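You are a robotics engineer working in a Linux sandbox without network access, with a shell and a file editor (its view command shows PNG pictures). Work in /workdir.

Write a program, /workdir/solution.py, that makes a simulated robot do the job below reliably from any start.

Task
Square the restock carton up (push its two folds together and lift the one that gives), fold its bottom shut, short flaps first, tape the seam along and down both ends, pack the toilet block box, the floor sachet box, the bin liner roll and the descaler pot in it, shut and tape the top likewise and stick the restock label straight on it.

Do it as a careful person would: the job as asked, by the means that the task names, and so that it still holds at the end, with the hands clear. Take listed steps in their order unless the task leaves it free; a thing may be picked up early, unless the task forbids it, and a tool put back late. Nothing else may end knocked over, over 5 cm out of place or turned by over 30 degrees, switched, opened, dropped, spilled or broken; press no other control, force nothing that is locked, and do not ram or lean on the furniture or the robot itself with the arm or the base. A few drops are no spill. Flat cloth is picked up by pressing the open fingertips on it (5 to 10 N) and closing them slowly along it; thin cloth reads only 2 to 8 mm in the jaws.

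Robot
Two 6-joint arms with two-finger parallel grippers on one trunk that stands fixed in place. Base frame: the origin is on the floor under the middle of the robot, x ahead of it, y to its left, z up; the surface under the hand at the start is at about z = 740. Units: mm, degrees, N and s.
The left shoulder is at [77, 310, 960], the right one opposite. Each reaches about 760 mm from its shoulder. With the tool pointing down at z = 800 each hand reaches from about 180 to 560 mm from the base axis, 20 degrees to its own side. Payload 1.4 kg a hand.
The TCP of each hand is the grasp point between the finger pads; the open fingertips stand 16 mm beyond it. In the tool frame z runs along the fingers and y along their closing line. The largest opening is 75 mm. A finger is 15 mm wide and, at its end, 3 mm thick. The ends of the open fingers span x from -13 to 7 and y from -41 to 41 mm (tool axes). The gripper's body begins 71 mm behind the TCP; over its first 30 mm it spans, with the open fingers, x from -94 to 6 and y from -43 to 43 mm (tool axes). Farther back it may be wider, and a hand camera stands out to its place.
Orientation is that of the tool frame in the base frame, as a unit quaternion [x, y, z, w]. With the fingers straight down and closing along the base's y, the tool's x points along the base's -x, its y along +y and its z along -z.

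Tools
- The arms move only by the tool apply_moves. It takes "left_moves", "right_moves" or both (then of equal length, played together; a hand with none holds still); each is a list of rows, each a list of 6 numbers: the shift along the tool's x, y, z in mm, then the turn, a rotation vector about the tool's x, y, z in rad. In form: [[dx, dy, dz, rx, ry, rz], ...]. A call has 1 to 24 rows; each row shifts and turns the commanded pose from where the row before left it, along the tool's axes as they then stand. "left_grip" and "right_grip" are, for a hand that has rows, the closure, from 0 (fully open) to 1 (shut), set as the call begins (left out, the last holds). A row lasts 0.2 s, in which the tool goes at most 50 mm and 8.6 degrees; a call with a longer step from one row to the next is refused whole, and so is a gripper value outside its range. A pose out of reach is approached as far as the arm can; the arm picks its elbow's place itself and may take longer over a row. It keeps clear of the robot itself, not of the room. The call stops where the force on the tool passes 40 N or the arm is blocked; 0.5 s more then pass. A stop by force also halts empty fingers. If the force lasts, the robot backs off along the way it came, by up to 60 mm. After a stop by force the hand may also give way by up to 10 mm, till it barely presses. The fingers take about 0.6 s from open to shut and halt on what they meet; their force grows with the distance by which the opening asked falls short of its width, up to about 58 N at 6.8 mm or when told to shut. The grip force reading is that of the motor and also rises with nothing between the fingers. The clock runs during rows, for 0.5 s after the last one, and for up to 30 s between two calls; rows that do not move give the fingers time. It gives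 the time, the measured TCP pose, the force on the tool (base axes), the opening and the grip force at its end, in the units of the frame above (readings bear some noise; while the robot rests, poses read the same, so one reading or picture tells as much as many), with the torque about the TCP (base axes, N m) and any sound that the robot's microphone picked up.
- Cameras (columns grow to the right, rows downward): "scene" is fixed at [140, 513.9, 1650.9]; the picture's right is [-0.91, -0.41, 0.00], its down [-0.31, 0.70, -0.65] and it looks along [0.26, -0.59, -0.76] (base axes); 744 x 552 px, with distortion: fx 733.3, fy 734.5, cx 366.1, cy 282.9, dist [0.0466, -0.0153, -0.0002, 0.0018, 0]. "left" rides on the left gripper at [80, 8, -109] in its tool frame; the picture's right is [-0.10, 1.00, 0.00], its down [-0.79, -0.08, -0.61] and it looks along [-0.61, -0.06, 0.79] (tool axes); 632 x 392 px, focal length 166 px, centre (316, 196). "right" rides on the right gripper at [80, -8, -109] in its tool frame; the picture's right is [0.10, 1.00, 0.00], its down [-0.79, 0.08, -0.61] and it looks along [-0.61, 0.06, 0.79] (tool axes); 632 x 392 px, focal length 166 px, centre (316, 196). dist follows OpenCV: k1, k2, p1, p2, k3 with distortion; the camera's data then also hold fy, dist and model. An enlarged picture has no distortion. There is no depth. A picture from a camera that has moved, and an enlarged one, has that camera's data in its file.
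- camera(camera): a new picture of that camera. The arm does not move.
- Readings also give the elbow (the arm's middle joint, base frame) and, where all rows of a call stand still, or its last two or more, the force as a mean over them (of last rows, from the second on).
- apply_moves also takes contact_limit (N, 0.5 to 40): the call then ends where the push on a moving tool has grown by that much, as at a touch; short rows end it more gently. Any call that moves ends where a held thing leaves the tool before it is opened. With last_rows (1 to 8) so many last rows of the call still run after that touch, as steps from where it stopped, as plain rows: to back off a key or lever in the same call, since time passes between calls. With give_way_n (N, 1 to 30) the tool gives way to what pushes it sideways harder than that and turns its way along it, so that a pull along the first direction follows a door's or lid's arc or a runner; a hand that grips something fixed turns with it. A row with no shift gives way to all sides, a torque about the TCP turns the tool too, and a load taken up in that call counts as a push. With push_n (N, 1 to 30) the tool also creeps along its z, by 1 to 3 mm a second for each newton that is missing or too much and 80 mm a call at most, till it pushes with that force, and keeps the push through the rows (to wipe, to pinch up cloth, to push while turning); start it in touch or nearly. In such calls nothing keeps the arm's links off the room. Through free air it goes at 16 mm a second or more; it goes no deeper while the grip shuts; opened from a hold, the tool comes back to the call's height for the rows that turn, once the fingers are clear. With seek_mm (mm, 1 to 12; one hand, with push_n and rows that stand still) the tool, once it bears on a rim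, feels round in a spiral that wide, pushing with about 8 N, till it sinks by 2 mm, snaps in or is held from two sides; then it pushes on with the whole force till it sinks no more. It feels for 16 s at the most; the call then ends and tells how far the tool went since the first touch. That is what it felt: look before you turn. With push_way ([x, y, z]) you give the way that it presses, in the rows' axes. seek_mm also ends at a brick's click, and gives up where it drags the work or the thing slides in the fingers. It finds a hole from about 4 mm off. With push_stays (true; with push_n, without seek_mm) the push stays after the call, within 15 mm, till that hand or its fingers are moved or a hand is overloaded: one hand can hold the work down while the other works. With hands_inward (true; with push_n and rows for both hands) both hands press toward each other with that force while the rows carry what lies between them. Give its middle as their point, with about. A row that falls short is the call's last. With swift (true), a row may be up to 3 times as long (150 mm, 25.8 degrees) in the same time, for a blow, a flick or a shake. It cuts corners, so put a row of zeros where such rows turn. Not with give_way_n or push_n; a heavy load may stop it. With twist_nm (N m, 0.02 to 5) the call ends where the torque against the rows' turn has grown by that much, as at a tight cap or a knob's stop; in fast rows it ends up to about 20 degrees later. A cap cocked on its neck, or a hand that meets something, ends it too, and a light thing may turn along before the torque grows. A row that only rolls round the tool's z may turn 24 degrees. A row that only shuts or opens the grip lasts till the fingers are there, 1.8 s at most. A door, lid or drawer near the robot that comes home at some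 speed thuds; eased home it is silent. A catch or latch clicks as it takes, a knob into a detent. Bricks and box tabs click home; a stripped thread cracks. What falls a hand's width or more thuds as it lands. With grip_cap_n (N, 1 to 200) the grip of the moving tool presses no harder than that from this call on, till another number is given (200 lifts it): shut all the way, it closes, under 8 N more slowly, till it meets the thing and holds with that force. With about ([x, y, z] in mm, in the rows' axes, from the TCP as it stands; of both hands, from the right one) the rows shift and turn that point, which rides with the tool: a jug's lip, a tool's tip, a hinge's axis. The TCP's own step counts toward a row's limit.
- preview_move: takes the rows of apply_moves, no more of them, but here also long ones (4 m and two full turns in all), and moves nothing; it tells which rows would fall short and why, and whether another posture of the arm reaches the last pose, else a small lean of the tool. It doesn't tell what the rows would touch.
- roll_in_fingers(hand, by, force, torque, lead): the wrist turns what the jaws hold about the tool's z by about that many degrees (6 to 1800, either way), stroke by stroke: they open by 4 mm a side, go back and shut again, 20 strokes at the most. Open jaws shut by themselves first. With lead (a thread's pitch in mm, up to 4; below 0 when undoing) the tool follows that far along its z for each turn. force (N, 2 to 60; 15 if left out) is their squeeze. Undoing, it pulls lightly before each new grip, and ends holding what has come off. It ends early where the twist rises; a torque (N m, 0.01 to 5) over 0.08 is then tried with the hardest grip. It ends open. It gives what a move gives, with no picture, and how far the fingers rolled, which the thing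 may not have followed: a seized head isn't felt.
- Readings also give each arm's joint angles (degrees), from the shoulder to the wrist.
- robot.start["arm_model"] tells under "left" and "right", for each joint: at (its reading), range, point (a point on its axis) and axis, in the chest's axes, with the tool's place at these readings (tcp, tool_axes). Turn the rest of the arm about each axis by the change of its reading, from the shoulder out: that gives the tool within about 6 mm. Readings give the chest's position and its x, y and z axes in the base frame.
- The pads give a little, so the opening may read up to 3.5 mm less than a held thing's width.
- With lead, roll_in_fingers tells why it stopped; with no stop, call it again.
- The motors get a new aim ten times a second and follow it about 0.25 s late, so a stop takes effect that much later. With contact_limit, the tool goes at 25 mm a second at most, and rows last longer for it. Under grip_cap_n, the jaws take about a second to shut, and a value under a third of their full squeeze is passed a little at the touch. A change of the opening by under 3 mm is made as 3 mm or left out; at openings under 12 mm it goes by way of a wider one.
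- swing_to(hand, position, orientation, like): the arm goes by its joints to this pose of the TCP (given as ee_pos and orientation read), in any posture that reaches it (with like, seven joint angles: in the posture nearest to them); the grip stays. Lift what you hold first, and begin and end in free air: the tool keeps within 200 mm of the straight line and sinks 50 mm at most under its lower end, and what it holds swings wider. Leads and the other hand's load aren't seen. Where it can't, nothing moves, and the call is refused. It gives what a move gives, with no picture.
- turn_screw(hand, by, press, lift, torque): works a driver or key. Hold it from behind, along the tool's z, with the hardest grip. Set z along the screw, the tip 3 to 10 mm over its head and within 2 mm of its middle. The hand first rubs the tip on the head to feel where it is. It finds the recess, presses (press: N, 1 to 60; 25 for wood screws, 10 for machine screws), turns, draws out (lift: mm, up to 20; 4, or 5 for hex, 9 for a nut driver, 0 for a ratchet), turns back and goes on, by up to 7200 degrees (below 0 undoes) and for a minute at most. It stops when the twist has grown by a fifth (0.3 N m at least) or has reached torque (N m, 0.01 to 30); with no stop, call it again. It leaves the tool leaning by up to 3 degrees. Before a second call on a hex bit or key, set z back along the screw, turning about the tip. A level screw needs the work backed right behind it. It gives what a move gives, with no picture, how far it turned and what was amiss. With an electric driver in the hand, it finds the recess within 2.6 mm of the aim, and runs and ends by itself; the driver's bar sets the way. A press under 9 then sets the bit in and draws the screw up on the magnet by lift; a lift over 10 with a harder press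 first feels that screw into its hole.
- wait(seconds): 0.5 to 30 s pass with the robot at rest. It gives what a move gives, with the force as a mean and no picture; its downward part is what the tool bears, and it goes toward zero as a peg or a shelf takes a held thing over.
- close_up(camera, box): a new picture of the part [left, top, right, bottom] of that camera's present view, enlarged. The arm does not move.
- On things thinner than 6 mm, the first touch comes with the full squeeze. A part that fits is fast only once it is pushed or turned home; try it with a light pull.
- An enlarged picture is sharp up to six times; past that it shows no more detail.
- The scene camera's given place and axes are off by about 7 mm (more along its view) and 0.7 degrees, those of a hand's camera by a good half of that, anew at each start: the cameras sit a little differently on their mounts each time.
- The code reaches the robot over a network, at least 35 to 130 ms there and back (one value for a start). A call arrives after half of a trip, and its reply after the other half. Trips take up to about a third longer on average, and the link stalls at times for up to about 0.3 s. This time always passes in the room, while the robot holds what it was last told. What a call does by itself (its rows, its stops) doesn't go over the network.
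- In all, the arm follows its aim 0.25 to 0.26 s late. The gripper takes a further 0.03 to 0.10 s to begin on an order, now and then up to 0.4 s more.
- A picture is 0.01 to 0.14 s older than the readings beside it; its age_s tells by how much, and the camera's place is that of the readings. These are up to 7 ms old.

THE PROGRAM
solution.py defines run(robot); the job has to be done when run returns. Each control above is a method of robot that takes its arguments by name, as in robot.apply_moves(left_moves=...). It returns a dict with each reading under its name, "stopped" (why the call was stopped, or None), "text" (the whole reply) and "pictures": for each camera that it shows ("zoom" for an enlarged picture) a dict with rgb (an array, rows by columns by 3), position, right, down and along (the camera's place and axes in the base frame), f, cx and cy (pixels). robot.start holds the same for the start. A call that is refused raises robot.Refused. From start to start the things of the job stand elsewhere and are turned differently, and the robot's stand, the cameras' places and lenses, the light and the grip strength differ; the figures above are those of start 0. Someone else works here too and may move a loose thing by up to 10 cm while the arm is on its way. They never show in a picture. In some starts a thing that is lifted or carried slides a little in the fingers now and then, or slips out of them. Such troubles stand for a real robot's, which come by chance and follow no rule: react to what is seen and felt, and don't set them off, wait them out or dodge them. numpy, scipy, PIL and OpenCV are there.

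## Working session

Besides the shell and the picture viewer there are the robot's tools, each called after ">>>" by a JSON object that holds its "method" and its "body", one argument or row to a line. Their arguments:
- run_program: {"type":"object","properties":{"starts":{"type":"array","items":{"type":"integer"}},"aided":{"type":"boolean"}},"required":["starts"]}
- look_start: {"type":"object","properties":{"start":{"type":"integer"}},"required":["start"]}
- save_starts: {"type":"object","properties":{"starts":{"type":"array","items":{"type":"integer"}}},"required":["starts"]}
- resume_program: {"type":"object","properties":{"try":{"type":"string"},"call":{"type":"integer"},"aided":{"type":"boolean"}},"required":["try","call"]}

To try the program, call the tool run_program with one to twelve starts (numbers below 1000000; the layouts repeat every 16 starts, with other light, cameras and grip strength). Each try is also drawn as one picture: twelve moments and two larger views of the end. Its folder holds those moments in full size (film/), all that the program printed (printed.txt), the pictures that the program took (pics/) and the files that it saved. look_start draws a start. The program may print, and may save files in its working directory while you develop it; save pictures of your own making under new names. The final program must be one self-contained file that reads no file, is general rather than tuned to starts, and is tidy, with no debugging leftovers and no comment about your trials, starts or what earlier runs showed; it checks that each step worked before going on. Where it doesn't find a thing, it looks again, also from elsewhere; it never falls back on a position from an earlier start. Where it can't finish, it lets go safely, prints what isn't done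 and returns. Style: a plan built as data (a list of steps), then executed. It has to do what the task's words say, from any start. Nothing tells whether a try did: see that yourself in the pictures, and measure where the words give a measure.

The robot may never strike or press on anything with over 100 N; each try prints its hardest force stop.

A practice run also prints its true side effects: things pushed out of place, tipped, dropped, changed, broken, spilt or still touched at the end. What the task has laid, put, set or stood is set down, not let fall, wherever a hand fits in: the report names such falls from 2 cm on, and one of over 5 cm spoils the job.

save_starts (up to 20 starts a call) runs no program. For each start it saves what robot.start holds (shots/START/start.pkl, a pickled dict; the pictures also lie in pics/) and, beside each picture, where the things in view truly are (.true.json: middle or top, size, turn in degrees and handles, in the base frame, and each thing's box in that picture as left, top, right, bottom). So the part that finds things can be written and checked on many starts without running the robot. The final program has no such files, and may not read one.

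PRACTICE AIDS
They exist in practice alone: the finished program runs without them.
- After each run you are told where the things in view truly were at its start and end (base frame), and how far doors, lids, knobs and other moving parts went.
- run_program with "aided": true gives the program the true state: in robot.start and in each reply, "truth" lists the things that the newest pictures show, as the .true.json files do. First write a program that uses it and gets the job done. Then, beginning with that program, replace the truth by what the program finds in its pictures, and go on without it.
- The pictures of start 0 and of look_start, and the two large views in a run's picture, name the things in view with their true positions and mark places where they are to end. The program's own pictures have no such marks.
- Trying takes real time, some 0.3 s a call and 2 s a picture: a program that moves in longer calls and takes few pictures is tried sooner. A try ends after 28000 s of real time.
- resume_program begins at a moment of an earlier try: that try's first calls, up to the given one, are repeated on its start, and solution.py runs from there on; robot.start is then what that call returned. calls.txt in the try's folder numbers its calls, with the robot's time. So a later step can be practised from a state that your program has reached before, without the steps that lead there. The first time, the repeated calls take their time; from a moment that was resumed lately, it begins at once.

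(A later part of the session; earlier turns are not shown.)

```bash
cd /workdir; sed -n 1,420p job.py
```

```text
from scene import *
from itertools import islice


class Opening(Carrying):
    """Making room, squaring the carton up and turning it."""

    @staticmethod
    def beside(path, point, way):
        """Where a fingertip comes in, presses at a point of a thing that goes along a path, and leaves;
        and the ways in which it presses. The path rests for two moments at either end."""
        ways, back, over = path[:, :3, :3] @ way, np.zeros((len(path), 1)), np.zeros((len(path), 1))
        back[[0, 1, -2, -1]], over[[0, -1]] = 19, 30
        return place(path, point) - back * ways + over * UP, ways

    def clamp(self, tracks, ways, force, width=0):
        """Take the carton between the hands, lead it along their tracks and let it go."""
        left, right = self.arms
        self.gather([tracks[left][0], tracks[right][0]], (width, 0))
        self.move({arm: track[1:3] for arm, track in tracks.items()}, mm=9)
        spans = []
        for k in range(2, len(tracks[left]) - 2):
            self.move({arm: track[k] for arm, track in tracks.items()}, {arm: force * ways[arm][k] for arm in tracks}, mm=13, deg=4)
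            spans.append(np.linalg.norm(left.tip - right.tip))
            if k % 2: self.watch(f'clamped {spans[-1]:.0f}', 650, (left.tip + right.tip) / 2)
            if spans[-1] < spans[0] - 8 - force:
                raise Failed('the carton has slipped from between the hands')
        self.unclamp(tracks)

    def unclamp(self, tracks):
        self.move({arm: [arm.now, *shifted(arm.now, (track[-2:] - track[-3])[:, :3, 3])] for arm, track in tracks.items()},
                  dict.fromkeys(tracks, np.zeros((3, 3))), mm=10)

    def sliding(self, name, goal, grips, steep):
        """The tracks in which two fingertips slide a thing over the table, the ways in which they press, and the score.
        The grips give each hand a point on the thing and a way to press."""
        path = np.array([between(self.at[name], goal, t) for t in np.linspace(-0.5, 1.5, 9).clip(0, 1)])
        room, tracks, ways, scores = [[*TRUNK, *self.room(name), *self.shape(T)] for T in path], {}, {}, []
        others = [block(pose(point), (150, 150, 2000)) for point in place(path, grips[1][0])]
        for arm, grip in zip(self.arms, grips):
            points, ways[arm] = self.beside(path, *grip)
            bite = ways[arm] @ STANCES[:, :, 2].T + 0.35 * (ways[arm] @ STANCES[:, :, 0].T).clip(None, 0)
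            tracks[arm], score = arm.stroke(points, [near + [other] for near, other in zip(room, others)], arm.hand(0, 20),
                                            4 * unit(ways[arm] - steep * UP) @ STANCES[:, :, 2].T - 1e5 * (bite < -0.1))
            others = [arm.body(T, 0, 55) for T in tracks[arm]]
            scores.append(score)
        return tracks, ways, min(scores)

    def move_carton(self, goal):
        tracks, ways, score = self.sliding('carton', goal, [([side * (LONG / 2 + 5), 45, 10], [-side, 0, 0]) for side in (1, -1)], 0.6)
        self.note('shove', 'both', 'score', score, tracks[self.left][2, :3, 2], tracks[self.right][2, :3, 2])
        if score <= 0:
            raise Failed('the hands cannot reach to slide the carton')
        self.clamp(tracks, ways, 8)
        self.box = goal
        self.look('carton', 50, 20)

    def dragging(self, goal):
        """Ways to slide the flat carton by two spots on its top, the handiest first."""
        x, y = grid(np.arange(100, -261, -60), [-100, -30, 30, 100])
        spots = np.c_[x, y, 0 * x + 8]
        ends = place(np.array([self.at['flat carton'], goal]), spots)
        strain = [np.abs(np.linalg.norm(ends[..., :2] - [60, 300 * arm.side], axis=-1) - 360).max(0) ** 2 / 1e4
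                  + (260 - ends[..., 0].min(0)).clip(0) / 20 + np.abs(y) / 200 for arm in self.arms]
        costs = strain[0][:, None] + strain[1] + np.abs(ends[0, :, None, 1] - ends[0, :, 1] - 280) / 40
        for pair in np.transpose(np.unravel_index(np.argsort(costs, axis=None)[:3], costs.shape)):
            self.note('spots', spots[pair, :2].ravel())
            yield self.sliding('flat carton', goal, [(spot, -UP) for spot in spots[pair]], 0)

    def move_flat(self, goal, tracks):
        """Press two fingertips on the flat carton and draw it along."""
        self.gather([track[0] for track in tracks.values()], (0, 0))
        self.confirm('flat carton')
        self.move({arm: track[1:3] for arm, track in tracks.items()}, mm=9)
        self.move({arm: track[2] for arm, track in tracks.items()}, dict.fromkeys(tracks, -5 * UP))
        self.watch('pressed', 650, goal[:3, 3])
        ways = {arm: np.diff(place(track[2:-2], TIP), axis=0) for arm, track in tracks.items()}
        self.move({arm: track[3:-2] for arm, track in tracks.items()},
                  {arm: 2.2 * way / np.linalg.norm(way, axis=1, keepdims=True).clip(4) - 5 * UP for arm, way in ways.items()}, mm=9, deg=4)
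        self.watch('drawn', 650, goal[:3, 3])
        self.unclamp(tracks)
        self.at['flat carton'] = goal
        self.look('flat carton', 60, 25)

    def squaring(self, flat):
        """For each hand: the best track along which to open a flat carton, the point that does it, and its score."""
        along, near = flat[:3, 0], flat[:3, 1]
        inward, away, flip = grid([24, 30, 36, 43], np.arange(-10, 51, 6), [1, -1])
        arc = np.array([0, 30, 60, 90, 115, 140])
        paths = {self.left: [[FOLD_A + 12, 0, 60], [FOLD_A + 12, 0, 1], [FOLD_A - 5, 0, 1]],
                 self.right: np.r_[[[FOLD_C - 22, 0, 60], [FOLD_C - 22, 0, 0]], np.c_[FOLD_B - 175 * cos(arc), 0 * arc, 7 + 165 * sin(arc)]]}
        plans = {}
        for arm, path in paths.items():
            way = -UP - arm.side * np.outer(np.tan(np.radians(inward)), along) - np.outer(np.tan(np.radians(away)), near)
            point = TIP - np.outer(flip, [0, 20, 0]) * (arm is self.right)
            tracks = pose(place(flat, path), axes(way, flip[:, None] * near)[:, None], point[:, None])
            scores = arm.rate(tracks, [[*TRUNK, *self.room('flat carton')]] * len(path), arm.hand(40 * (arm is self.right), 35))
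            liking = -np.abs(away - 16) / 80 - np.abs(inward - (43 if arm is self.left else 30)) / 25
            k = np.argmax(np.where(scores > 0, scores.clip(None, 1) + liking, scores - 9))
            plans[arm] = tracks[k], point[k], min(scores[k], (arm.strength(tracks[k, 1], -arm.side * along) - 14) / 3.5)
        return plans

    def squarable(self, flat):
        return min(score for _, _, score in self.squaring(flat).values())

    def choose_station(self):
        """The spot nearest to the arms' favourite where the carton has room to stand and turn."""
        spots = np.transpose(grid(np.arange(400, 490, 10), np.arange(-190, -80, 10), [TABLE + 20]))
        lack = (140 - self.inside(spots)).clip(0) + (185 - clearance(spots[:, None] + [NONE, 40 * UP], 0, self.room('flat carton')[1:])).clip(0)
        self.station = spots[np.argmin(2 * lack + np.linalg.norm(spots[:, :2] - STATION, axis=1)), :2]

    def flat_move(self):
        """The nearest pose to which the flat carton can be slid and at which both hands reach its folds well, and the hands' tracks."""
        flat = self.at['flat carton']
        x, y, turn = grid(*[np.arange(-200, 201, 25)] * 2, np.arange(-45, 46, 15))
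        poses = pose(flat[:3, 3] + np.c_[x, y, 0 * x], spin(UP, turn) @ flat[:3, :3])
        rim = dotted(rectangle(FOLD_C, FOLD_A, -136, 136, 4), 60)[0]
        here, there, room = place(flat, rim), place(poses, rim), self.room('flat carton')[1:]
        away, gap = np.linalg.norm(there - here, axis=-1).mean(1), clearance(here, 0, room)
        free = np.all([clearance(here + t * (there - here), 0, room) > min(30, gap + 30 * t) for t in (0.25, 0.5, 0.75, 1)], 0)
        free &= (self.inside(there).min(1) > -20) & (away > 1)
        goals = (goal for goal in poses[free][np.argsort(away[free])] if self.squarable(goal) > 1.1)
        for goal in islice(goals, 10):
            self.note('flat goal', step(flat, goal) * [1, 1, 1, 57, 57, 57])
            for tracks, _, score in self.dragging(goal):
                self.note('nudge', 'both', 'score', score, tracks[self.left][2, :3, 2], tracks[self.right][2, :3, 2])
                if score > 0.4:
                    return goal, tracks
        raise Failed('there is no place to square the carton up')

    def clear_goods(self, flats, hands=()):
        """Move the goods that lie where the hands, the flat carton or the opened one need room, or that it would shut in."""
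        keep_out = [*self.keep_out(), *hands] + [block(flat, (440, 300, 200), [-80, 0, 0]) for flat in flats]
        with self.without('flat carton', *GOODS):
            keep_out += [arm.body(plan[0][1], 40, 15) for arm, plan in self.squaring(flats[-1]).items()]
            guns = [T for T in (self.at['tape gun'], self.gun_readying()[3]) if T is not None]
        keep_out += [(place(T, GUN[:, :3]), GUN[:, 3] + 32) for T in guns]
        box = self.facing(self.station, UPRIGHT, PACKING)
        for name in [*GOODS] * 2:
            later = max(self.on_table(arm, name, self.at[name][None], self.grips(name)[0], carton(box, Form(lower=SHUT))).max()
                        for arm in self.arms)
            if self.intrusion(name, keep_out) > 5 or later < 0.2:
                way = self.staging(name, box, keep_out, 0.45)
                if way[0] > 0.12:
                    self.carry(name, *way)

    def make_room(self):
        """Choose where the carton is to stand, clear the goods from there and slide the flat carton within reach."""
        if 'carton' in self.at:
            return
        if self.attempt > 1:
            self.ready_gun()
        for _ in range(4):
            flat = self.at['flat carton']
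            with self.without(*GOODS):
                self.choose_station()
                if self.squarable(flat) > 0.5:
                    break
                goal, tracks = self.flat_move()
            self.clear_goods([between(flat, goal, t) for t in np.linspace(0, 1, 4)],
                             [arm.body(T, 0, 15) for arm, track in tracks.items() for T in track[1:-1:2]])
            self.move_flat(goal, tracks)
        self.clear_goods([self.at['flat carton']])
        self.choose_station()
        self.note('station', self.station)

    def square_up(self):
        """Push the two folds together, lift the one that gives, and bend the walls over till they stay square."""
        left, right = self.arms
        if 'carton' in self.at:
            return
        plans = self.squaring(self.at['flat carton'])
        self.note('square', 'both', 'score', min(plan[2] for plan in plans.values()))
        if min(score for _, _, score in plans.values()) < 0.25:
            raise Failed('the hands cannot reach the folds')
        self.gather([track[0] for track, _, _ in plans.values()], (0, 40))
        self.confirm('flat carton')
        flat, right.point = self.at['flat carton'], plans[right][1]
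        along = flat[:3, 0]

        def to(arm, point):
            return pose(point, plans[arm][0][0, :3, :3], arm.point)

        def arc(angles, lower=0):
            angles, lower = np.asarray(angles), np.asarray(lower)
            return to(right, fold + np.outer(172 - 172 * cos(angles) - 0.5 * lower, along) + np.outer(172 * sin(angles) - lower, UP))

        def squeeze(force, track):
            track = np.reshape(track, (-1, 4, 4))
            self.move({left: [left.aim] * len(track), right: track}, {left: -force * along - 8 * UP, right: force * along}, mm=4)
            if np.linalg.norm(right.working - place(right.aim, right.point)) > 12 + force:
                raise Failed('a fingertip has slipped off its fold')
            return np.linalg.norm(left.working - right.working)

        spots = {left: place(flat, [FOLD_A + 11, 0, 0]), right: place(flat, [FOLD_C - 16, 0, 0])}
        self.move({arm: to(arm, spot + np.outer([25, 8], UP)) for arm, spot in spots.items()}, mm=10)
        self.move({arm: to(arm, spot) for arm, spot in spots.items()}, dict.fromkeys(self.arms, -2 * UP), mm=3)
        table = right.working[2]
        self.note('table', left.working, right.working)
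        if max(table, left.working[2]) > TABLE + 12:
            raise Failed('a fingertip has not come down on the table')
        self.move({left: to(left, left.working), right: to(right, right.working + 6 * UP)}, {left: -8 * UP, right: NONE})
        fold = np.r_[(left.working - (FOLD_A - FOLD_C + 4) * along)[:2], table + 5]
        self.go(right, to(right, fold), mm=4)
        self.go(right, to(right, fold + 3 * along), push=3 * along, mm=4)
        fold, hardest, miss = right.working - 1.5 * along, min(24, *[arm.strength(arm.now, -arm.side * along) for arm in self.arms]), 0
        hook = np.outer([-10, -12, -10, -4, 2], along) + np.outer([4, 24, 0, 0, 0], UP)
        for rise in np.array([7.2, 8.2, 6.3, 9]) - 0.8 * (self.attempt % 3):
            fold[2] = table + rise
            for _ in range(8):
                self.go(right, to(right, fold + hook - miss * UP), push=np.zeros((5, 3)), mm=6)
                self.note(rise, right.working - fold, 'miss', miss)
                if abs(right.working[2] - fold[2]) < 0.8:
                    break
                miss += 0.75 * (right.working[2] - fold[2])
            squeeze(4, right.aim)
            shut = squeeze(10, to(right, right.working - 1.5 * along + UP))
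            squeeze(hardest, shifted(right.aim, 10 * UP))
            self.go(right, arc([8, 14]), mm=4)
            span = squeeze(10, arc([22, 30]))
            self.watch('lifted', 600, flat[:3, 3] - 85 * along)
            self.note(shut, span)
            if span < shut - 7:
                break
            squeeze(4, arc([20, 10, 0]))
        else:
            raise Failed('the flat carton does not give')
        flat = shifted(flat, along * ((left.working - flat[:3, 3]) @ along - FOLD_A))
        angles = np.arange(35, 91, 5)
        forces = np.interp(angles, [35, 60, 90], [7, 4, 3])[:, None] * along
        self.move({left: [left.aim] * len(angles), right: arc(angles, np.interp(angles, [35, 80], [0, 20]))},
                  {left: -forces - 6 * UP, right: forces - 3 * UP}, mm=15)
        self.move({left: left.aim, right: right.aim}, {left: NONE, right: along - 12 * UP})
        del self.at['flat carton']
        self.box = pose(place(flat, [-15, 0, WIDE / 2]), axes(flat[:3, 1], along))
        self.go(left, shifted(left.aim, 25 * along + 30 * UP))
        self.park(left)
        self.watch('pressed', 600, flat[:3, 3] + 80 * UP)
        self.go(right, shifted(arc(np.arange(95, 141, 5), 18), -10 * along), push=-5 * UP, mm=10)
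        self.watch('over', 600, flat[:3, 3] + 80 * UP)
        self.go(right, shifted(arc(np.arange(135, 84, -5), 18), -10 * along), push=-2 * UP, mm=15)
        self.go(right, [shifted(right.aim, 25 * UP - 8 * along), shifted(right.aim, 55 * UP - 50 * along)], push=NONE, mm=12)
        right.point = TIP
        self.box, self.form = shifted(self.box, -30 * along), Form(corner=80)
        self.look('carton', 50, 15)

    def stand_up(self, height, turn):
        """Tip the carton, which lies open toward the robot, upright by its upper long flap."""
        arm, start, goal = self.right, self.box, self.facing(self.station, height, turn)
        if start[2, 2] > 0.5:
            return
        edge = np.array([0, WIDE / 2 + 2, TABLE - goal[2, 3]])
        here = pose(place(start, edge), start[:3, :3])
        there = pose(place(goal, edge), goal[:3, :3] @ spin([1, 0, 0], -90))
        pivots = np.array([here] * 4 + [shifted(here, 22 * UP), shifted(there, 22 * UP)] + [there] * 5)
        skew, flip = grid(np.arange(-45, 46, 15), [1, -1])
        corners = np.transpose(grid([-122, 122], [-87], [edge[2], 50]))
        plans = []
        for tip, top in zip(*grid([28, 36, 45], [62, 70, 80, 90])):
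            angles = np.r_[0, 0, tip / 2, tip, tip, 50, 50, top, (top + 90) / 2, 90, 90]
            boxes = pivots @ pose(NONE, spin([1, 0, 0], angles), edge)
            loose = spin([-1, 0, 0], angles - angles.clip(tip, top))
            jaws = loose @ (spin([0, 1, 0], skew) @ axes(-UP, flip[:, None] * [1, 0, 0]))[:, None]
            tracks = boxes @ pose([-WIDE / 2 * cos(self.form.corner), -WIDE / 2, RIM[3] + 62], jaws)
            tracks[:, [0, -1]] = tracks[:, [0, -1]] @ pose(-55 * UP)
            scores = arm.rate(tracks, [[*TRUNK, *self.room(), *self.shape(T)[:-2]] for T in boxes], arm.hand(50))
            scores = np.minimum(scores, 0.5 + clearance(place(boxes, corners), 0, self.room()[1:]).min() / 30)
            merit = np.where(scores > 0, scores.clip(None, 0.8) - np.abs(skew) / 200 + (tip + top) / 150, scores - 9)
            plans.append((merit.max(), tracks[merit.argmax()], top))
        merit, track, top = max(plans, key=lambda plan: plan[0])
        self.note('stand up', 'right', 'score', merit, 'top', top, 'z', track[0, :3, 2].round(1))
        if merit < -1:
            raise Failed('the right hand cannot reach to stand the carton up')
        self.park(self.left)
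        self.reach(arm, track[0], 60)
        track[:5] = self.confirm('carton', [arm]) @ track[:5]
        self.go(arm, track[1:4], mm=11)
        self.pinch(arm)
        self.watch('pinched')
        self.maybe = [(goal, self.form)]
        self.go(arm, track[4:7], mm=15, deg=4)
        self.go(arm, track[7], mm=10, deg=3)
        self.watch('tipped')
        self.go(arm, arm.aim, width=18)
        self.go(arm, track[8:10], mm=10)
        self.go(arm, arm.aim, width=44)
        self.go(arm, shifted(track[10], 10 * UP), mm=14)
        self.box, self.maybe = goal, [(goal @ pose(edge, spin([1, 0, 0], -90), edge), self.form)]
        self.look('carton', 40, 15)
        if self.box[2, 2] < 0.5:
            raise Failed('the carton has fallen back')

    def turn_over(self):
        """Clamp the carton by its end walls, close to the near side so that its weight helps, give it
        a quarter turn and set it down on its side."""
        left, right = self.arms
        if self.box[2, 2] < 0.5:
            return
        goal = self.facing(self.station + [30, 0], self.box[2, 3], TURNING)
        if np.linalg.norm(step(goal, self.box) * [1, 1, 0, 0, 0, 200]) > 50:
            self.move_carton(goal)
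        start, form, axis = self.box @ pose(NONE, spin([1, 0, 0], 180)), Form(lower=SHUT), np.array([0, -50, 9])
        roll, height, part = np.transpose([(0, 127, 0)] * 3 + [(6, 160, 0.1), (22, 194, 0.25), (45, 206, 0.35), (68, 198, 0.45),
                                                              (90, 176, 0.55)] + [(90, 135, 1)] * 3)
        spots = place(start, axis) + part[:, None] * (goal[:3, 3] - place(start, axis))
        turns = spin(start[:3, 0], roll)
        path = pose(np.c_[spots[:, :2], TABLE + height], turns @ start[:3, :3], axis)
        swept = [[block(T, (LONG + BOARD, 330, 330), [0, 0, 25])] for T in path]
        (drives, inward), (pivots, outward) = (self.beside(path, axis + [side * (LONG / 2 + 5), 0, 0], [-side, 0, 0]) for side in (1, -1))
        twist, first, last = grid(np.arange(0, 360, 15), np.arange(-40, 51, 10), np.arange(-40, 51, 10))
        across = (turns @ (spin(start[:3, 0], twist) @ UP)[:, None, :, None])[..., 0]
        lean = (first[:, None] + (last - first)[:, None] * roll / 90)[..., None]
        jaws = axes(cos(lean) * inward - sin(lean) * across, across)
        tracks = {left: self.best(left, pose(drives, jaws, TIP), swept, left.hand(30, 20), 'turn the carton'),
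                  right: self.stroke(right, pivots, swept, right.hand(0, 20), 'turn the carton', 3 * outward @ STANCES[:, :, 2].T)}
        self.maybe = [(path[-1], form)]
        self.clamp(tracks, {left: inward, right: outward}, 10, 30)
        self.maybe, self.box, self.form = [(self.box, self.form)], path[-1], form
        self.watch('set down')
        self.look('carton', 50, 15)
        if self.box[2, 2] > 0.5:
            raise Failed('the carton has not turned')


class Closing(Opening):
    """Folding and taping the upper end of the carton."""

    @property
    def square(self):
        """The carton's pose if it is brought square while its far wall stays."""
        return self.box @ pose(WIDE / 2 * (level(90) - level(self.form.corner)))

    def flap_point(self, k, angles, radii, along):
        """Where a fingertip lies on the outside of an upper flap at these angles, and the flap's outward normals."""
        frames = self.square @ flap_frame(k, angles) @ pose(np.stack(np.broadcast_arrays(5, along, radii), -1))
        return frames[:, :3, 3], frames[:, :3, 0]

    def bears(self, arm, what):
        """Check that a hand which presses on the flaps has come down to the carton's top, and no farther."""
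        self.note('bears', arm.name, place(np.linalg.inv(self.box), arm.tip) - TOP * UP)
        if not -22 < arm.tip[2] - self.box[2, 3] - TOP < 22:
            raise Failed(f'{what} not lie flat')

    def pinch_track(self, k, angles, others, boxes=None, short=90):
        """Poses in which the left hand holds a long flap at these angles; first and last stand back."""
        side, boxes = 1 if k == 2 else -1, np.array([self.square] * len(angles)) if boxes is None else boxes
        end, skew, flip = grid([100] if short > 60 else [30, 50, 70], np.arange(30, 91, 10), [1, -1])
        jaws = pose(np.c_[0 * end, -side * end, 0 * end + 64], spin([side, 0, 0], skew) @ axes(-UP, flip[:, None] * [0, 1, 0]))
        tracks = boxes @ flap_frame(k, np.array(angles)) @ jaws[:, None]
        tracks[:, [0, -1]] = tracks[:, [0, -1]] @ pose(-60 * UP)
        shapes = [self.shape(T, upper=(short, short, *self.form.upper[2:]), corner=90) for T in boxes]
        shapes = [shape[:3 * k + 1] + shape[3 * k + 2:] + more for shape, more in zip(shapes, others)]
        return self.best(self.left, tracks, shapes, self.left.hand(24, 20), 'hold a long flap')

    def folding(self, arm, angles, radii, along, others):
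        """The track in which a fingertip leads the short flap on its side through these angles, and the pushes that it takes."""
        k = self.arms.index(arm)
        points, normals = self.flap_point(k, angles, radii, along)
        shapes = [self.shape(self.square, upper=(*[max(a, 0) + 10, self.form.upper[1 - k]][::arm.side], 0, 0), corner=90)
                  + (self.shape() if a < 0 else []) + others for a in angles]
        return (self.stroke(arm, points, shapes, arm.hand(0, 30), 'fold a short flap'),
                -normals * np.interp(angles, [0, 15, 60, 100], [0, 3.5, 7, 5])[:, None])

    def gone_down(self, arm):
        self.watch('short in')
        self.note('short flap', arm.tip[2] - self.box[2, 3])
        if arm.tip[2] > self.box[2, 3] + TOP:
            raise Failed(f'the {arm.name} flap has not gone down')

    def spread_far(self):
        """While the left hand holds the carton, bend the far flap outward, as it may lean into the way of the short ones."""
        left, right, angles = self.left, self.right, np.array([22, 4, -10, -23, 8])
        points, normals = self.flap_point(3, angles, 70, -20)
        shapes = [self.shape(upper=(*self.form.upper[:2], 0, min(a, 0) - 5)) + [left.body()] for a in angles]
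        track = self.stroke(right, points - 10 * normals, shapes, right.hand(0, 30), 'spread the far flap')
        pushes = normals * np.array([0, 1, 5, 6, 0])[:, None]
        self.reach(right, shifted(track[0], 35 * UP))
        self.move({right: track, left: [left.aim] * 5}, {right: pushes, left: pushes * [-0.8, -0.8, 0] - 6 * UP}, mm=8)
        self.go(right, shifted(right.aim, 35 * UP), mm=12)
        self.watch('spread')

    def fold_right(self):
        """Hold the near flap with the left hand, and bend the right flap in so far that it will stay nearly flat.
        The fingertip presses close to the held wall, which brings a skewed carton just square. It stays on the flap."""
        left, right, box = self.left, self.right, self.square
        if self.form.upper[2]:
            return
        angles = np.r_[-20, np.linspace(0, 124, 10), 105, 90]
        track, pushes = self.folding(right, angles, np.r_[np.linspace(70, 63, 11), 42, 22], np.r_[[-48] * 7, np.linspace(-40, 0, 6)],
                                     [block(box, (300, 300, 2000), [150, 0, 0])])
        pushes[-1] = -8 * UP
        hold = self.pinch_track(2, [0, 0, -5, -5], [[right.body(T, 0) for T in track[::3]]] * 4, short=self.form.upper[0])
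        self.gather([hold[0], track[0]], (50, 0))
        self.confirm('carton')
        track, hold = (self.square @ np.linalg.inv(box) @ poses for poses in (track, hold))
        self.go(left, hold[1], mm=15)
        self.pinch(left)
        self.go(left, hold[2], push=-6 * UP, mm=6, deg=3)
        self.watch('holding')
        if self.attempt:
            self.spread_far()
            self.reach(right, track[0])
        self.move({right: track[:-2], left: [left.aim] * 11}, {right: pushes[:-2], left: pushes[:-2] * [-0.6, -0.6, 0] - 6 * UP}, mm=8)
        self.gone_down(right)
        self.box = self.square
        self.reform(upper=(self.form.upper[0], 65, 0, 0), corner=90)
        self.move({right: track[-2:], left: [left.aim] * 2}, {right: pushes[-2:], left: NONE}, mm=10)
        self.go(left, left.aim, width=30)
        self.go(left, hold[3], mm=15)

    def fold_left(self):
        """Bend the left flap in likewise, while the right hand holds the carton down."""
        left, right = self.arms
        if self.form.upper[2]:
            return
        track, pushes = self.folding(left, np.r_[-20, np.linspace(0, 124, 10)], np.linspace(70, 63, 11), 0, [right.body()])
        self.reach(left, track[0], 0)
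        self.watch('held down')
        self.move({left: track, right: [right.aim] * 11}, {left: pushes, right: pushes * [-0.3, -0.3, 0] - 8 * UP}, mm=8)
        self.gone_down(left)
```

```bash
cd /workdir; sed -n 420,760p job.py
```

```text
        self.gone_down(left)
        self.move({left: shifted(left.aim, 75 * UP), right: shifted(right.aim, 45 * UP)}, dict.fromkeys(self.arms, NONE), mm=15)
        self.reform(upper=(65, 65, 0, 0))
        self.watch('free')
        self.look('carton')

    def bend_near(self):
        """Hold both short flaps down with the right hand while the left bends the near flap over them
        and draws the carton round by it."""
        left, right, box = self.left, self.right, self.box
        if self.form.upper[2]:
            return
        goal = self.facing(self.station, box[2, 3], TAPING)
        head = np.arange(-20, 21, 5)
        bar = pose(place(box, [56, -15, RIM[0] + 2]), leaning(heading(box[:3, 0]) + head, 39, 180), TIP)
        bar = self.best(right, shifted(bar[:, None], np.outer([50, 0], UP)), [self.shape(upper=(115, 115, 0, -60))] * 2,
                        right.hand(0, 20), 'hold the short flaps', -np.abs(head) / 20)
        boxes = np.array([box] * 6 + [between(box, goal, 0.5)] + [goal] * 3)
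        track = self.pinch_track(2, [0, 0, 20, 38, 66, 38, 38, 38, 57, 57], [[right.body(bar[1], 0)]] * 4 + [[]] * 6, boxes)
        self.gather([track[0], bar[0]], (50, 0))
        self.go(left, track[1], mm=15)
        self.pinch(left)
        self.go(left, track[1], push=-7 * UP)
        self.go(right, bar[1], push=-3 * UP, mm=8)
        self.watch('barred')
        self.go(left, track[2:4], push=-6 * UP, mm=6, deg=3)
        self.go(right, shifted(bar[1] @ pose(-20 * UP), 80 * UP), push=NONE, mm=12)
        self.go(left, track[4], push=-5 * UP, mm=6, deg=3)
        self.reform(upper=(88, 88, 55, 0))
        self.watch('bent')
        self.go(left, track[5], push=NONE, mm=8, deg=4)
        self.box, self.maybe = goal, [(box, self.form)]
        self.go(left, track[6:8], mm=10, deg=3)
        self.go(left, track[8], push=-5 * UP, mm=6, deg=3)
        self.watch('turned')
        self.look('carton', 40, 20, [right])

    def shut_near(self):
        """Press the near flap shut with the right hand, once the carton stands as taping needs it."""
        left, right = self.arms
        goal = self.facing(self.station, self.box[2, 3], TAPING)
        self.note('off goal', step(goal, self.box) * [1, 1, 1, 57, 57, 57])
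        if np.linalg.norm(step(goal, self.box) * [1, 1, 0, 0, 0, 200]) > 45:
            self.let_go()
            self.move_carton(goal)
        angles = np.r_[30, 45, 57, 70, 80, 90]
        points, normals = self.flap_point(2, angles, 64, 70)
        forces = -normals * np.array([0, 0, 3, 5, 6, 9])[:, None]
        shapes = [self.shape(upper=(90, 90, max(a, 55) + 8, self.form.upper[3])) + [left.body()] for a in angles]
        track = self.stroke(right, points, shapes, right.hand(0, 20), 'fold a long flap')
        self.reach(right, track[0], 0)
        self.go(right, track[1:3], push=forces[1:3], mm=8)
        if left.push.any():
            self.go(left, left.aim, push=NONE, width=30)
            self.go(left, left.aim @ pose(-60 * UP), mm=12)
        self.go(right, track[3:], push=forces[3:], mm=8)
        self.watch('near shut')
        self.bears(right, 'the near flap does')
        self.reform(upper=(90, 90, 90, self.form.upper[3]))
        self.look('carton', arms=[left])

    def bend_far(self):
        """Bend the far flap in with the left hand, far enough to stay leaning."""
        left, right = self.arms
        if self.form.upper[3]:
            return
        track = self.pinch_track(3, [0, 0, 25, 50, 70, 50, 36, 36], [[right.body()]] * 8)
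        self.reach(left, track[0], 50)
        self.go(left, track[1], mm=15)
        self.pinch(left)
        self.go(left, track[2:5], push=np.outer([-5, -5, -5], UP), mm=6, deg=3)
        self.reform(upper=(90, 90, 90, 36))
        self.watch('bent')
        self.go(left, track[5:7], push=NONE, mm=8, deg=4)
        self.go(left, left.aim, width=30)
        self.go(left, track[7], mm=12)

    def shut_far(self):
        """Shut the far flap with the open left hand, which then bears on both sides of the seam."""
        left, right, box = self.left, self.right, self.box
        angles = np.r_[10, 30, 45, 60, 75, 90]
        points, normals = self.flap_point(3, angles, 64, 85)
        tilt, flip = grid(np.arange(0, 61, 10), [0, 180])
        tracks = pose(points + 22 * box[:3, 1] - 2 * normals, leaning(heading(box[:3, 0]) + 180, tilt, flip)[:, None], TIP)
        track = self.best(left, tracks, [self.shape(upper=SHUT) + [right.body()]] * 6, left.hand(44, 25), 'hold the flaps')
        self.reach(left, track[0], 44)
        self.go(left, track[1:], push=-normals[1:] * np.array([0, 2.5, 5, 6.5, 10])[:, None], mm=8)
        self.move({left: left.aim, right: right.aim}, {left: -15 * UP, right: NONE})
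        self.go(right, shifted(right.aim, 40 * UP), mm=12)
        self.watch('held')
        self.bears(left, 'the long flaps do')
        self.reform(upper=SHUT)
        self.look('carton', arms=[right])

    def roll(self, frame, path, hold, cant=0):
        """Lead the gun's roller along rows of (x, z, lean, push along the seam, push down), while the left
        hand keeps the carton where it is. Returns how often the tape was heard to unroll."""
        left, right, seam = self.left, self.right, frame[:3, 0]
        x, z, lean, along, down = np.transpose(path)
        self.move({right: gun_pose(frame, x, z, lean, cant) @ TAPING_GRIP, left: [left.aim] * len(x)},
                  {right: np.outer(along, seam) - np.outer(down, UP), left: -np.outer(0.65 * along, seam) - hold * UP}, mm=7, deg=3)
        self.roller(path[-1])
        if np.linalg.norm(right.working - place(right.aim, right.point)) > 28:
            raise Failed('the roller is stuck')
        return self.heard.count('rip')

    def hold_aside(self):
        """Move the left hand from the seam to where it holds the carton out of the tape gun's way."""
        left, right, box = self.left, self.right, self.box
        ahead = [(10, 10, 95), (60, 10, 110), (112, 10, 128), (144, 0, 145), (134, -20, 155), (134, -62, 155), (140, -60, 115)]
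        bodies = [right.body(gun_pose(box, *row) @ TAPING_GRIP, berth=70) for row in ahead]
        x, k = grid([20, 60, 95], np.flatnonzero(STANCES[:, 2, 2] < -0.5))
        spots = pose(place(box, np.c_[x, 0 * x - 55, 0 * x + TOP + 2]), STANCES[k], TIP)
        hold = self.best(left, spots[:, None], [self.shape() + bodies], left.hand(0, 30), 'hold the carton', -x / 200)[0]
        self.go(left, left.aim, push=NONE)
        self.go(left, shifted(left.aim, 25 * UP + 10 * box[:3, 0]), mm=10)
        self.reach(left, shifted(hold, 25 * UP), 0)
        self.go(left, hold, mm=8)
        self.go(left, hold, push=-8 * UP)
        self.watch('half')

    def tape(self):
        """Roll one strip up the near end wall, along the seam and down the far end wall, and cut it there."""
        left, right, box = self.left, self.right, self.box
        self.fetch('tape gun', right, TAPING_GRIP)
        right.point = place(np.linalg.inv(TAPING_GRIP), NONE)
        self.reach(right, gun_pose(box, -165, -66, 80) @ TAPING_GRIP)
        self.roll(box, [(-135, -66, 80, 0, 0), (-133, -66, 80, 5, 0)], 15)
        frame = box @ pose([place(np.linalg.inv(box), right.working)[0] + 133, 0, 0])
        near = self.roll(frame, [(-133, -7, 80, 5, -0.8)], 15)
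        if not near:
            raise Failed('the tape does not take on the end wall')
        self.roll(frame, [(-135, -7, 80, 0, 0), (-141, 0, 82, 0, 0), (-139, 20, 85, 0, 0), (-128, 28, 88, 0, 0), (-111, 28, 90, 0, 0)], 15)
        along = self.roll(frame, [(-111, 14, 90, 0, 1), (-111, 11, 90, 0, 7)], 12)
        frame = frame @ pose([0, 0, place(np.linalg.inv(box), right.working)[2] - TOP - 11])
        along += self.roll(frame, [(-60, 11, 92, 0.5, 7)], 12) + self.roll(frame, [(10, 11, 95, 0.5, 7)], 12)
        self.hold_aside()
        along += self.roll(frame, [(112, 11, 128, 0.5, 7)], 8)
        self.roll(frame, [(112, 12, 130, 0, 0), (120, 24, 134, 0, 0), (140, 20, 140, 0, 0), (150, 2, 148, 0, 0), (148, -16, 155, 0, 0)], 12, 3)
        far = self.roll(frame, [(136, -16, 155, 0, 0), (134, -16, 155, -4.5, 0)], 15, 3)
        frame = frame @ pose([place(np.linalg.inv(frame), right.working)[0] - 134, 0, 0])
        far += self.roll(frame, [(134, -66, 155, -4.5, 0.5)], 15, 3)
        self.note('rips', near, along, far)
        for lean in (130, 122, 114):
            self.roll(frame, [(max(136, 122 + 12 * cos(lean) + 28.6 * sin(lean)), -64, lean, -4.5, 0)], 15)
            if 'snap' in self.heard:
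                break
        self.roll(frame, [(140, -62, lean, 0, 0), (160, -50, 125, 0, 0), (165, 35, 115, 0, 0)], 5)
        self.go(left, left.aim, push=NONE)
        self.go(left, shifted(left.aim, 40 * UP), mm=10)
        self.reform(taped=True)
        self.watch('taped')
        self.park(left)
        self.set_down()
        views = self.look('carton', 40, 15)
        self.watch('taped2', 400)
        seam = self.shows(views, place(self.box, dotted(rectangle(-115, 115, -8, 8, TOP), 10)[0]), 'orange')
        self.note('seam', seam)
        if seam < 0.6 or not far:
            raise Failed('the tape does not cover the seam and both ends')


class Job(Closing):
    """The whole job."""

    def labelling(self, box):
        """The best way to lay the label on the carton at this pose: its score, the arm and the grip."""
        tilt, skew, flip = grid([15, 22, 29, 36], np.arange(-45, 46, 15), [1, -1])
        grips = pose([0, -44, 0], spin(UP, skew) @ axes(np.c_[0 * tilt, cos(tilt), -sin(tilt)], flip[:, None] * [1, 0, 0]), TIP)
        picks, puts, ways = self.at['label'] @ grips, box @ LABEL_PLACE @ grips, []
        room = [[*TRUNK, *self.room(), *self.shape(box)]] * 3
        for arm in self.arms:
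            scores = np.minimum(*[arm.rate(np.stack([T @ pose(-50 * UP), T, shifted(T, 70 * UP)], 1), room, arm.hand(width, bare))
                                  for T, width, bare in ((picks, 24, 30), (puts, 10, 50))])
            scores = np.where(scores > 0, scores.clip(None, 0.9) - np.abs(skew) / 100 - np.abs(tilt - 25) / 100, scores - 1)
            ways.append((scores.max(), arm, grips[scores.argmax()]))
        return max(ways, key=lambda way: way[0])

    def present(self):
        """Move the carton to where a hand can lay the label on it."""
        x, y, turn = grid([-40, 0, 40], [-80, -40, 0], [75, 90, 105])
        boxes = pose(np.c_[self.station + np.c_[x, y], 0 * x + UPRIGHT], spin(UP, turn))
        rim = place(boxes, dotted(rectangle(-122, 122, -87, 87, 0), 60)[0])
        boxes = boxes[(clearance(rim, 0, self.room()[1:]) > 20) & (self.inside(rim).min(1) > 0)]
        merits = [self.labelling(box)[0] - np.linalg.norm(step(self.box, box) * [1, 1, 1, 0, 0, 100]) / 600 for box in boxes]
        if merits and max(merits) > self.labelling(self.box)[0] + 0.1:
            self.move_carton(boxes[np.argmax(merits)])

    def peel_label(self):
        """Pinch the label by its free end and lift it off its feeder."""
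        if self.label:
            return
        score, arm, grip = self.labelling(self.box)
        self.note('label', arm.name, 'score', score, grip[:3, 2])
        if score < -1:
            raise Failed('no hand can bring the label to the carton')
        self.park(self.other(arm))
        self.reach(arm, self.at['label'] @ grip @ pose(-50 * UP), 26)
        self.confirm('label', [arm])
        pick = self.at['label'] @ grip
        self.go(arm, pick, mm=10)
        self.settle(arm, place(pick, TIP))
        self.go(arm, arm.aim, width=0)
        self.watch('pinched', 300, pick[:3, 3], arm.name)
        self.go(arm, shifted(pick, 95 * UP), mm=6)
        self.watch('peeled', 300, arm.tip, arm.name)
        points = place(self.at['label'], filled(LABEL))
        left_behind = self.shows(self.glance(points, arms=[arm]), points, 'white')
        self.note('left behind', left_behind)
        if left_behind > 0.7:
            raise Failed('the label is still on its feeder')
        x, y = grid([-30, 0, 30], [0, 30])
        arm.held = np.c_[place(np.linalg.inv(grip), np.c_[x, y - 10, -25 - y]), np.full(6, 22)]
        self.label = arm, grip

    def dabbing(self, arm, points, others):
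        """The best track in which a fingertip comes down on these points of the label, and its score."""
        points = place(self.box @ LABEL_PLACE, np.c_[points, np.zeros(len(points))])
        stances = STANCES[STANCES[:, 2, 2] < -0.5]
        tracks = pose(points, stances[:, None], TIP)
        scores = arm.rate(tracks, [[*TRUNK, *self.room(), *self.shape(), *others]] * len(points), arm.hand(0, 30))
        scores = np.where(scores > 0, scores.clip(None, 1) - stances[:, 2, 2], scores)
        self.note('dab', arm.name, 'score', scores.max(), stances[scores.argmax(), :, 2])
        return tracks[scores.argmax()], scores.max()

    def press(self, arm, T):
        self.go(arm, [shifted(T, 22 * UP), shifted(T, 6 * UP)], mm=16)
        self.go(arm, [T, T], push=np.outer([2, 7], -UP))

    def lift(self, arm):
        self.go(arm, [arm.aim, shifted(arm.aim, 22 * UP)], push=np.zeros((2, 3)), mm=11)

    def lay_label(self):
        """Bring the label's hanging end down on the carton first, lay the rest after it, and hold it
        down with the other hand while the fingers come off its glue."""
        if not self.label:
            return
        arm, grip = self.label
        helper, droop = self.other(arm), np.array([60, 44, 33, 22, 11, 0])
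        way = self.box @ LABEL_PLACE @ pose(np.c_[0 * droop, 97 - 97 * cos(droop.clip(0, 44)), 105 * sin(droop)]) @ grip
        self.reach(arm, way[0])
        self.watch('over', 400)
        arm.held = NOTHING
        self.go(arm, way[1:], mm=6)
        self.go(arm, arm.aim, push=-3 * UP)
        self.watch('laid', 400)
        track, score = self.dabbing(helper, [(0, 30)], [arm.body(width=12, berth=60)])
        if score > 0:
            self.reach(helper, shifted(track[0], 22 * UP), 0)
            self.press(helper, track[0])
        self.go(arm, arm.aim, push=NONE, width=12)
        self.label = None
        self.watch('opened', 400)
        self.go(arm, [way[-1] @ pose(-25 * UP), way[-1] @ pose(-60 * UP)], mm=6)
        self.watch('let go', 400)
        self.lift(helper)

    def smooth_label(self):
        """Press the label down all over, and see that it lies on the carton's top."""
        self.clear()
        self.look('carton')
        points = [(0, 0), (24, -38), (-24, -38), (-24, 0), (-24, 38), (24, 38), (24, 0)]
        arm, (track, score) = max(((arm, self.dabbing(arm, points, [])) for arm in self.arms), key=lambda way: way[1][1])
        if score <= 0:
            raise Failed('no hand can reach the label')
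        self.reach(arm, shifted(track[0], 22 * UP), 0)
        for T in track:
            self.press(arm, T)
            self.lift(arm)
        self.watch('dabbed', 400)
        T, shares, _ = MODELS['stuck label'].fit(self.look('carton'), self.box @ LABEL_PLACE, 30, 20)
        off = step(self.box @ LABEL_PLACE, T)
        self.note('stuck', off[:2], np.degrees(off[5]), shares * 100)
        if shares[0] < 0.6:
            raise Failed('the label is not on the carton')
        if abs(np.degrees(off[5])) > 8:
            print(f'The label is stuck {abs(np.degrees(off[5])):.0f} degrees askew.')


class Step(NamedTuple):
    what: str
    action: Callable
    args: tuple = ()
    back: int = 0       # how many earlier steps a failure undoes


def closing(end):
    return [Step('lay the tape gun ready', Job.ready_gun),
            Step(f'fold the right {end} flap in', Job.fold_right),
            Step(f'fold the left {end} flap in', Job.fold_left, back=1),
            Step(f'bend the near {end} flap over them', Job.bend_near, back=2),
            Step(f'shut the near {end} flap', Job.shut_near),
            Step(f'bend the far {end} flap', Job.bend_far, back=1),
            Step(f'shut the far {end} flap', Job.shut_far, back=2),
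            Step(f'tape the {end}', Job.tape, back=7)]


PLAN = [Step('find the things', Job.take_stock),
        Step('make room for the carton', Job.make_room),
        Step('square the carton up', Job.square_up, back=1),
        Step('stand it bottom up', Job.stand_up, (ON_FLAPS, FOLDING)),
        *closing('bottom'),
        Step('lay the carton on its side', Job.turn_over),
        Step('stand it on its bottom', Job.stand_up, (UPRIGHT, PACKING)),
        *[Step(f'pack the {name}', Job.pack, (name,)) for name in GOODS],
        *closing('top'),
        Step('put the tape gun back', Job.return_gun),
        Step('turn the carton for the label', Job.present),
        Step('peel the label off', Job.peel_label),
        Step('lay the label on the carton', Job.lay_label),
        Step('press the label down', Job.smooth_label),
        Step('draw the hands clear', Job.clear)]
TRIES = 5


def execute(job, k=0):
    failures = [0] * len(PLAN)
    while k < len(PLAN):
        what, action, args, back = PLAN[k]
        job.attempt = sum(failures[k:k + 2])
        job.begin(k, what)
        try:
            action(job, *args)
            k += 1
        except (Failed, job.robot.Refused) as trouble:
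            print(f'Could not {what}: {trouble}.')
            job.trouble(trouble)
            failures[k] += 1
            job.recover()
            if failures[k] == TRIES:
                print('Not done: ' + '; '.join(later.what for later in PLAN[k:]) + '.')
                return
            k -= back
    print('The job is done.')


def run(robot):
    execute(Job(robot))
```

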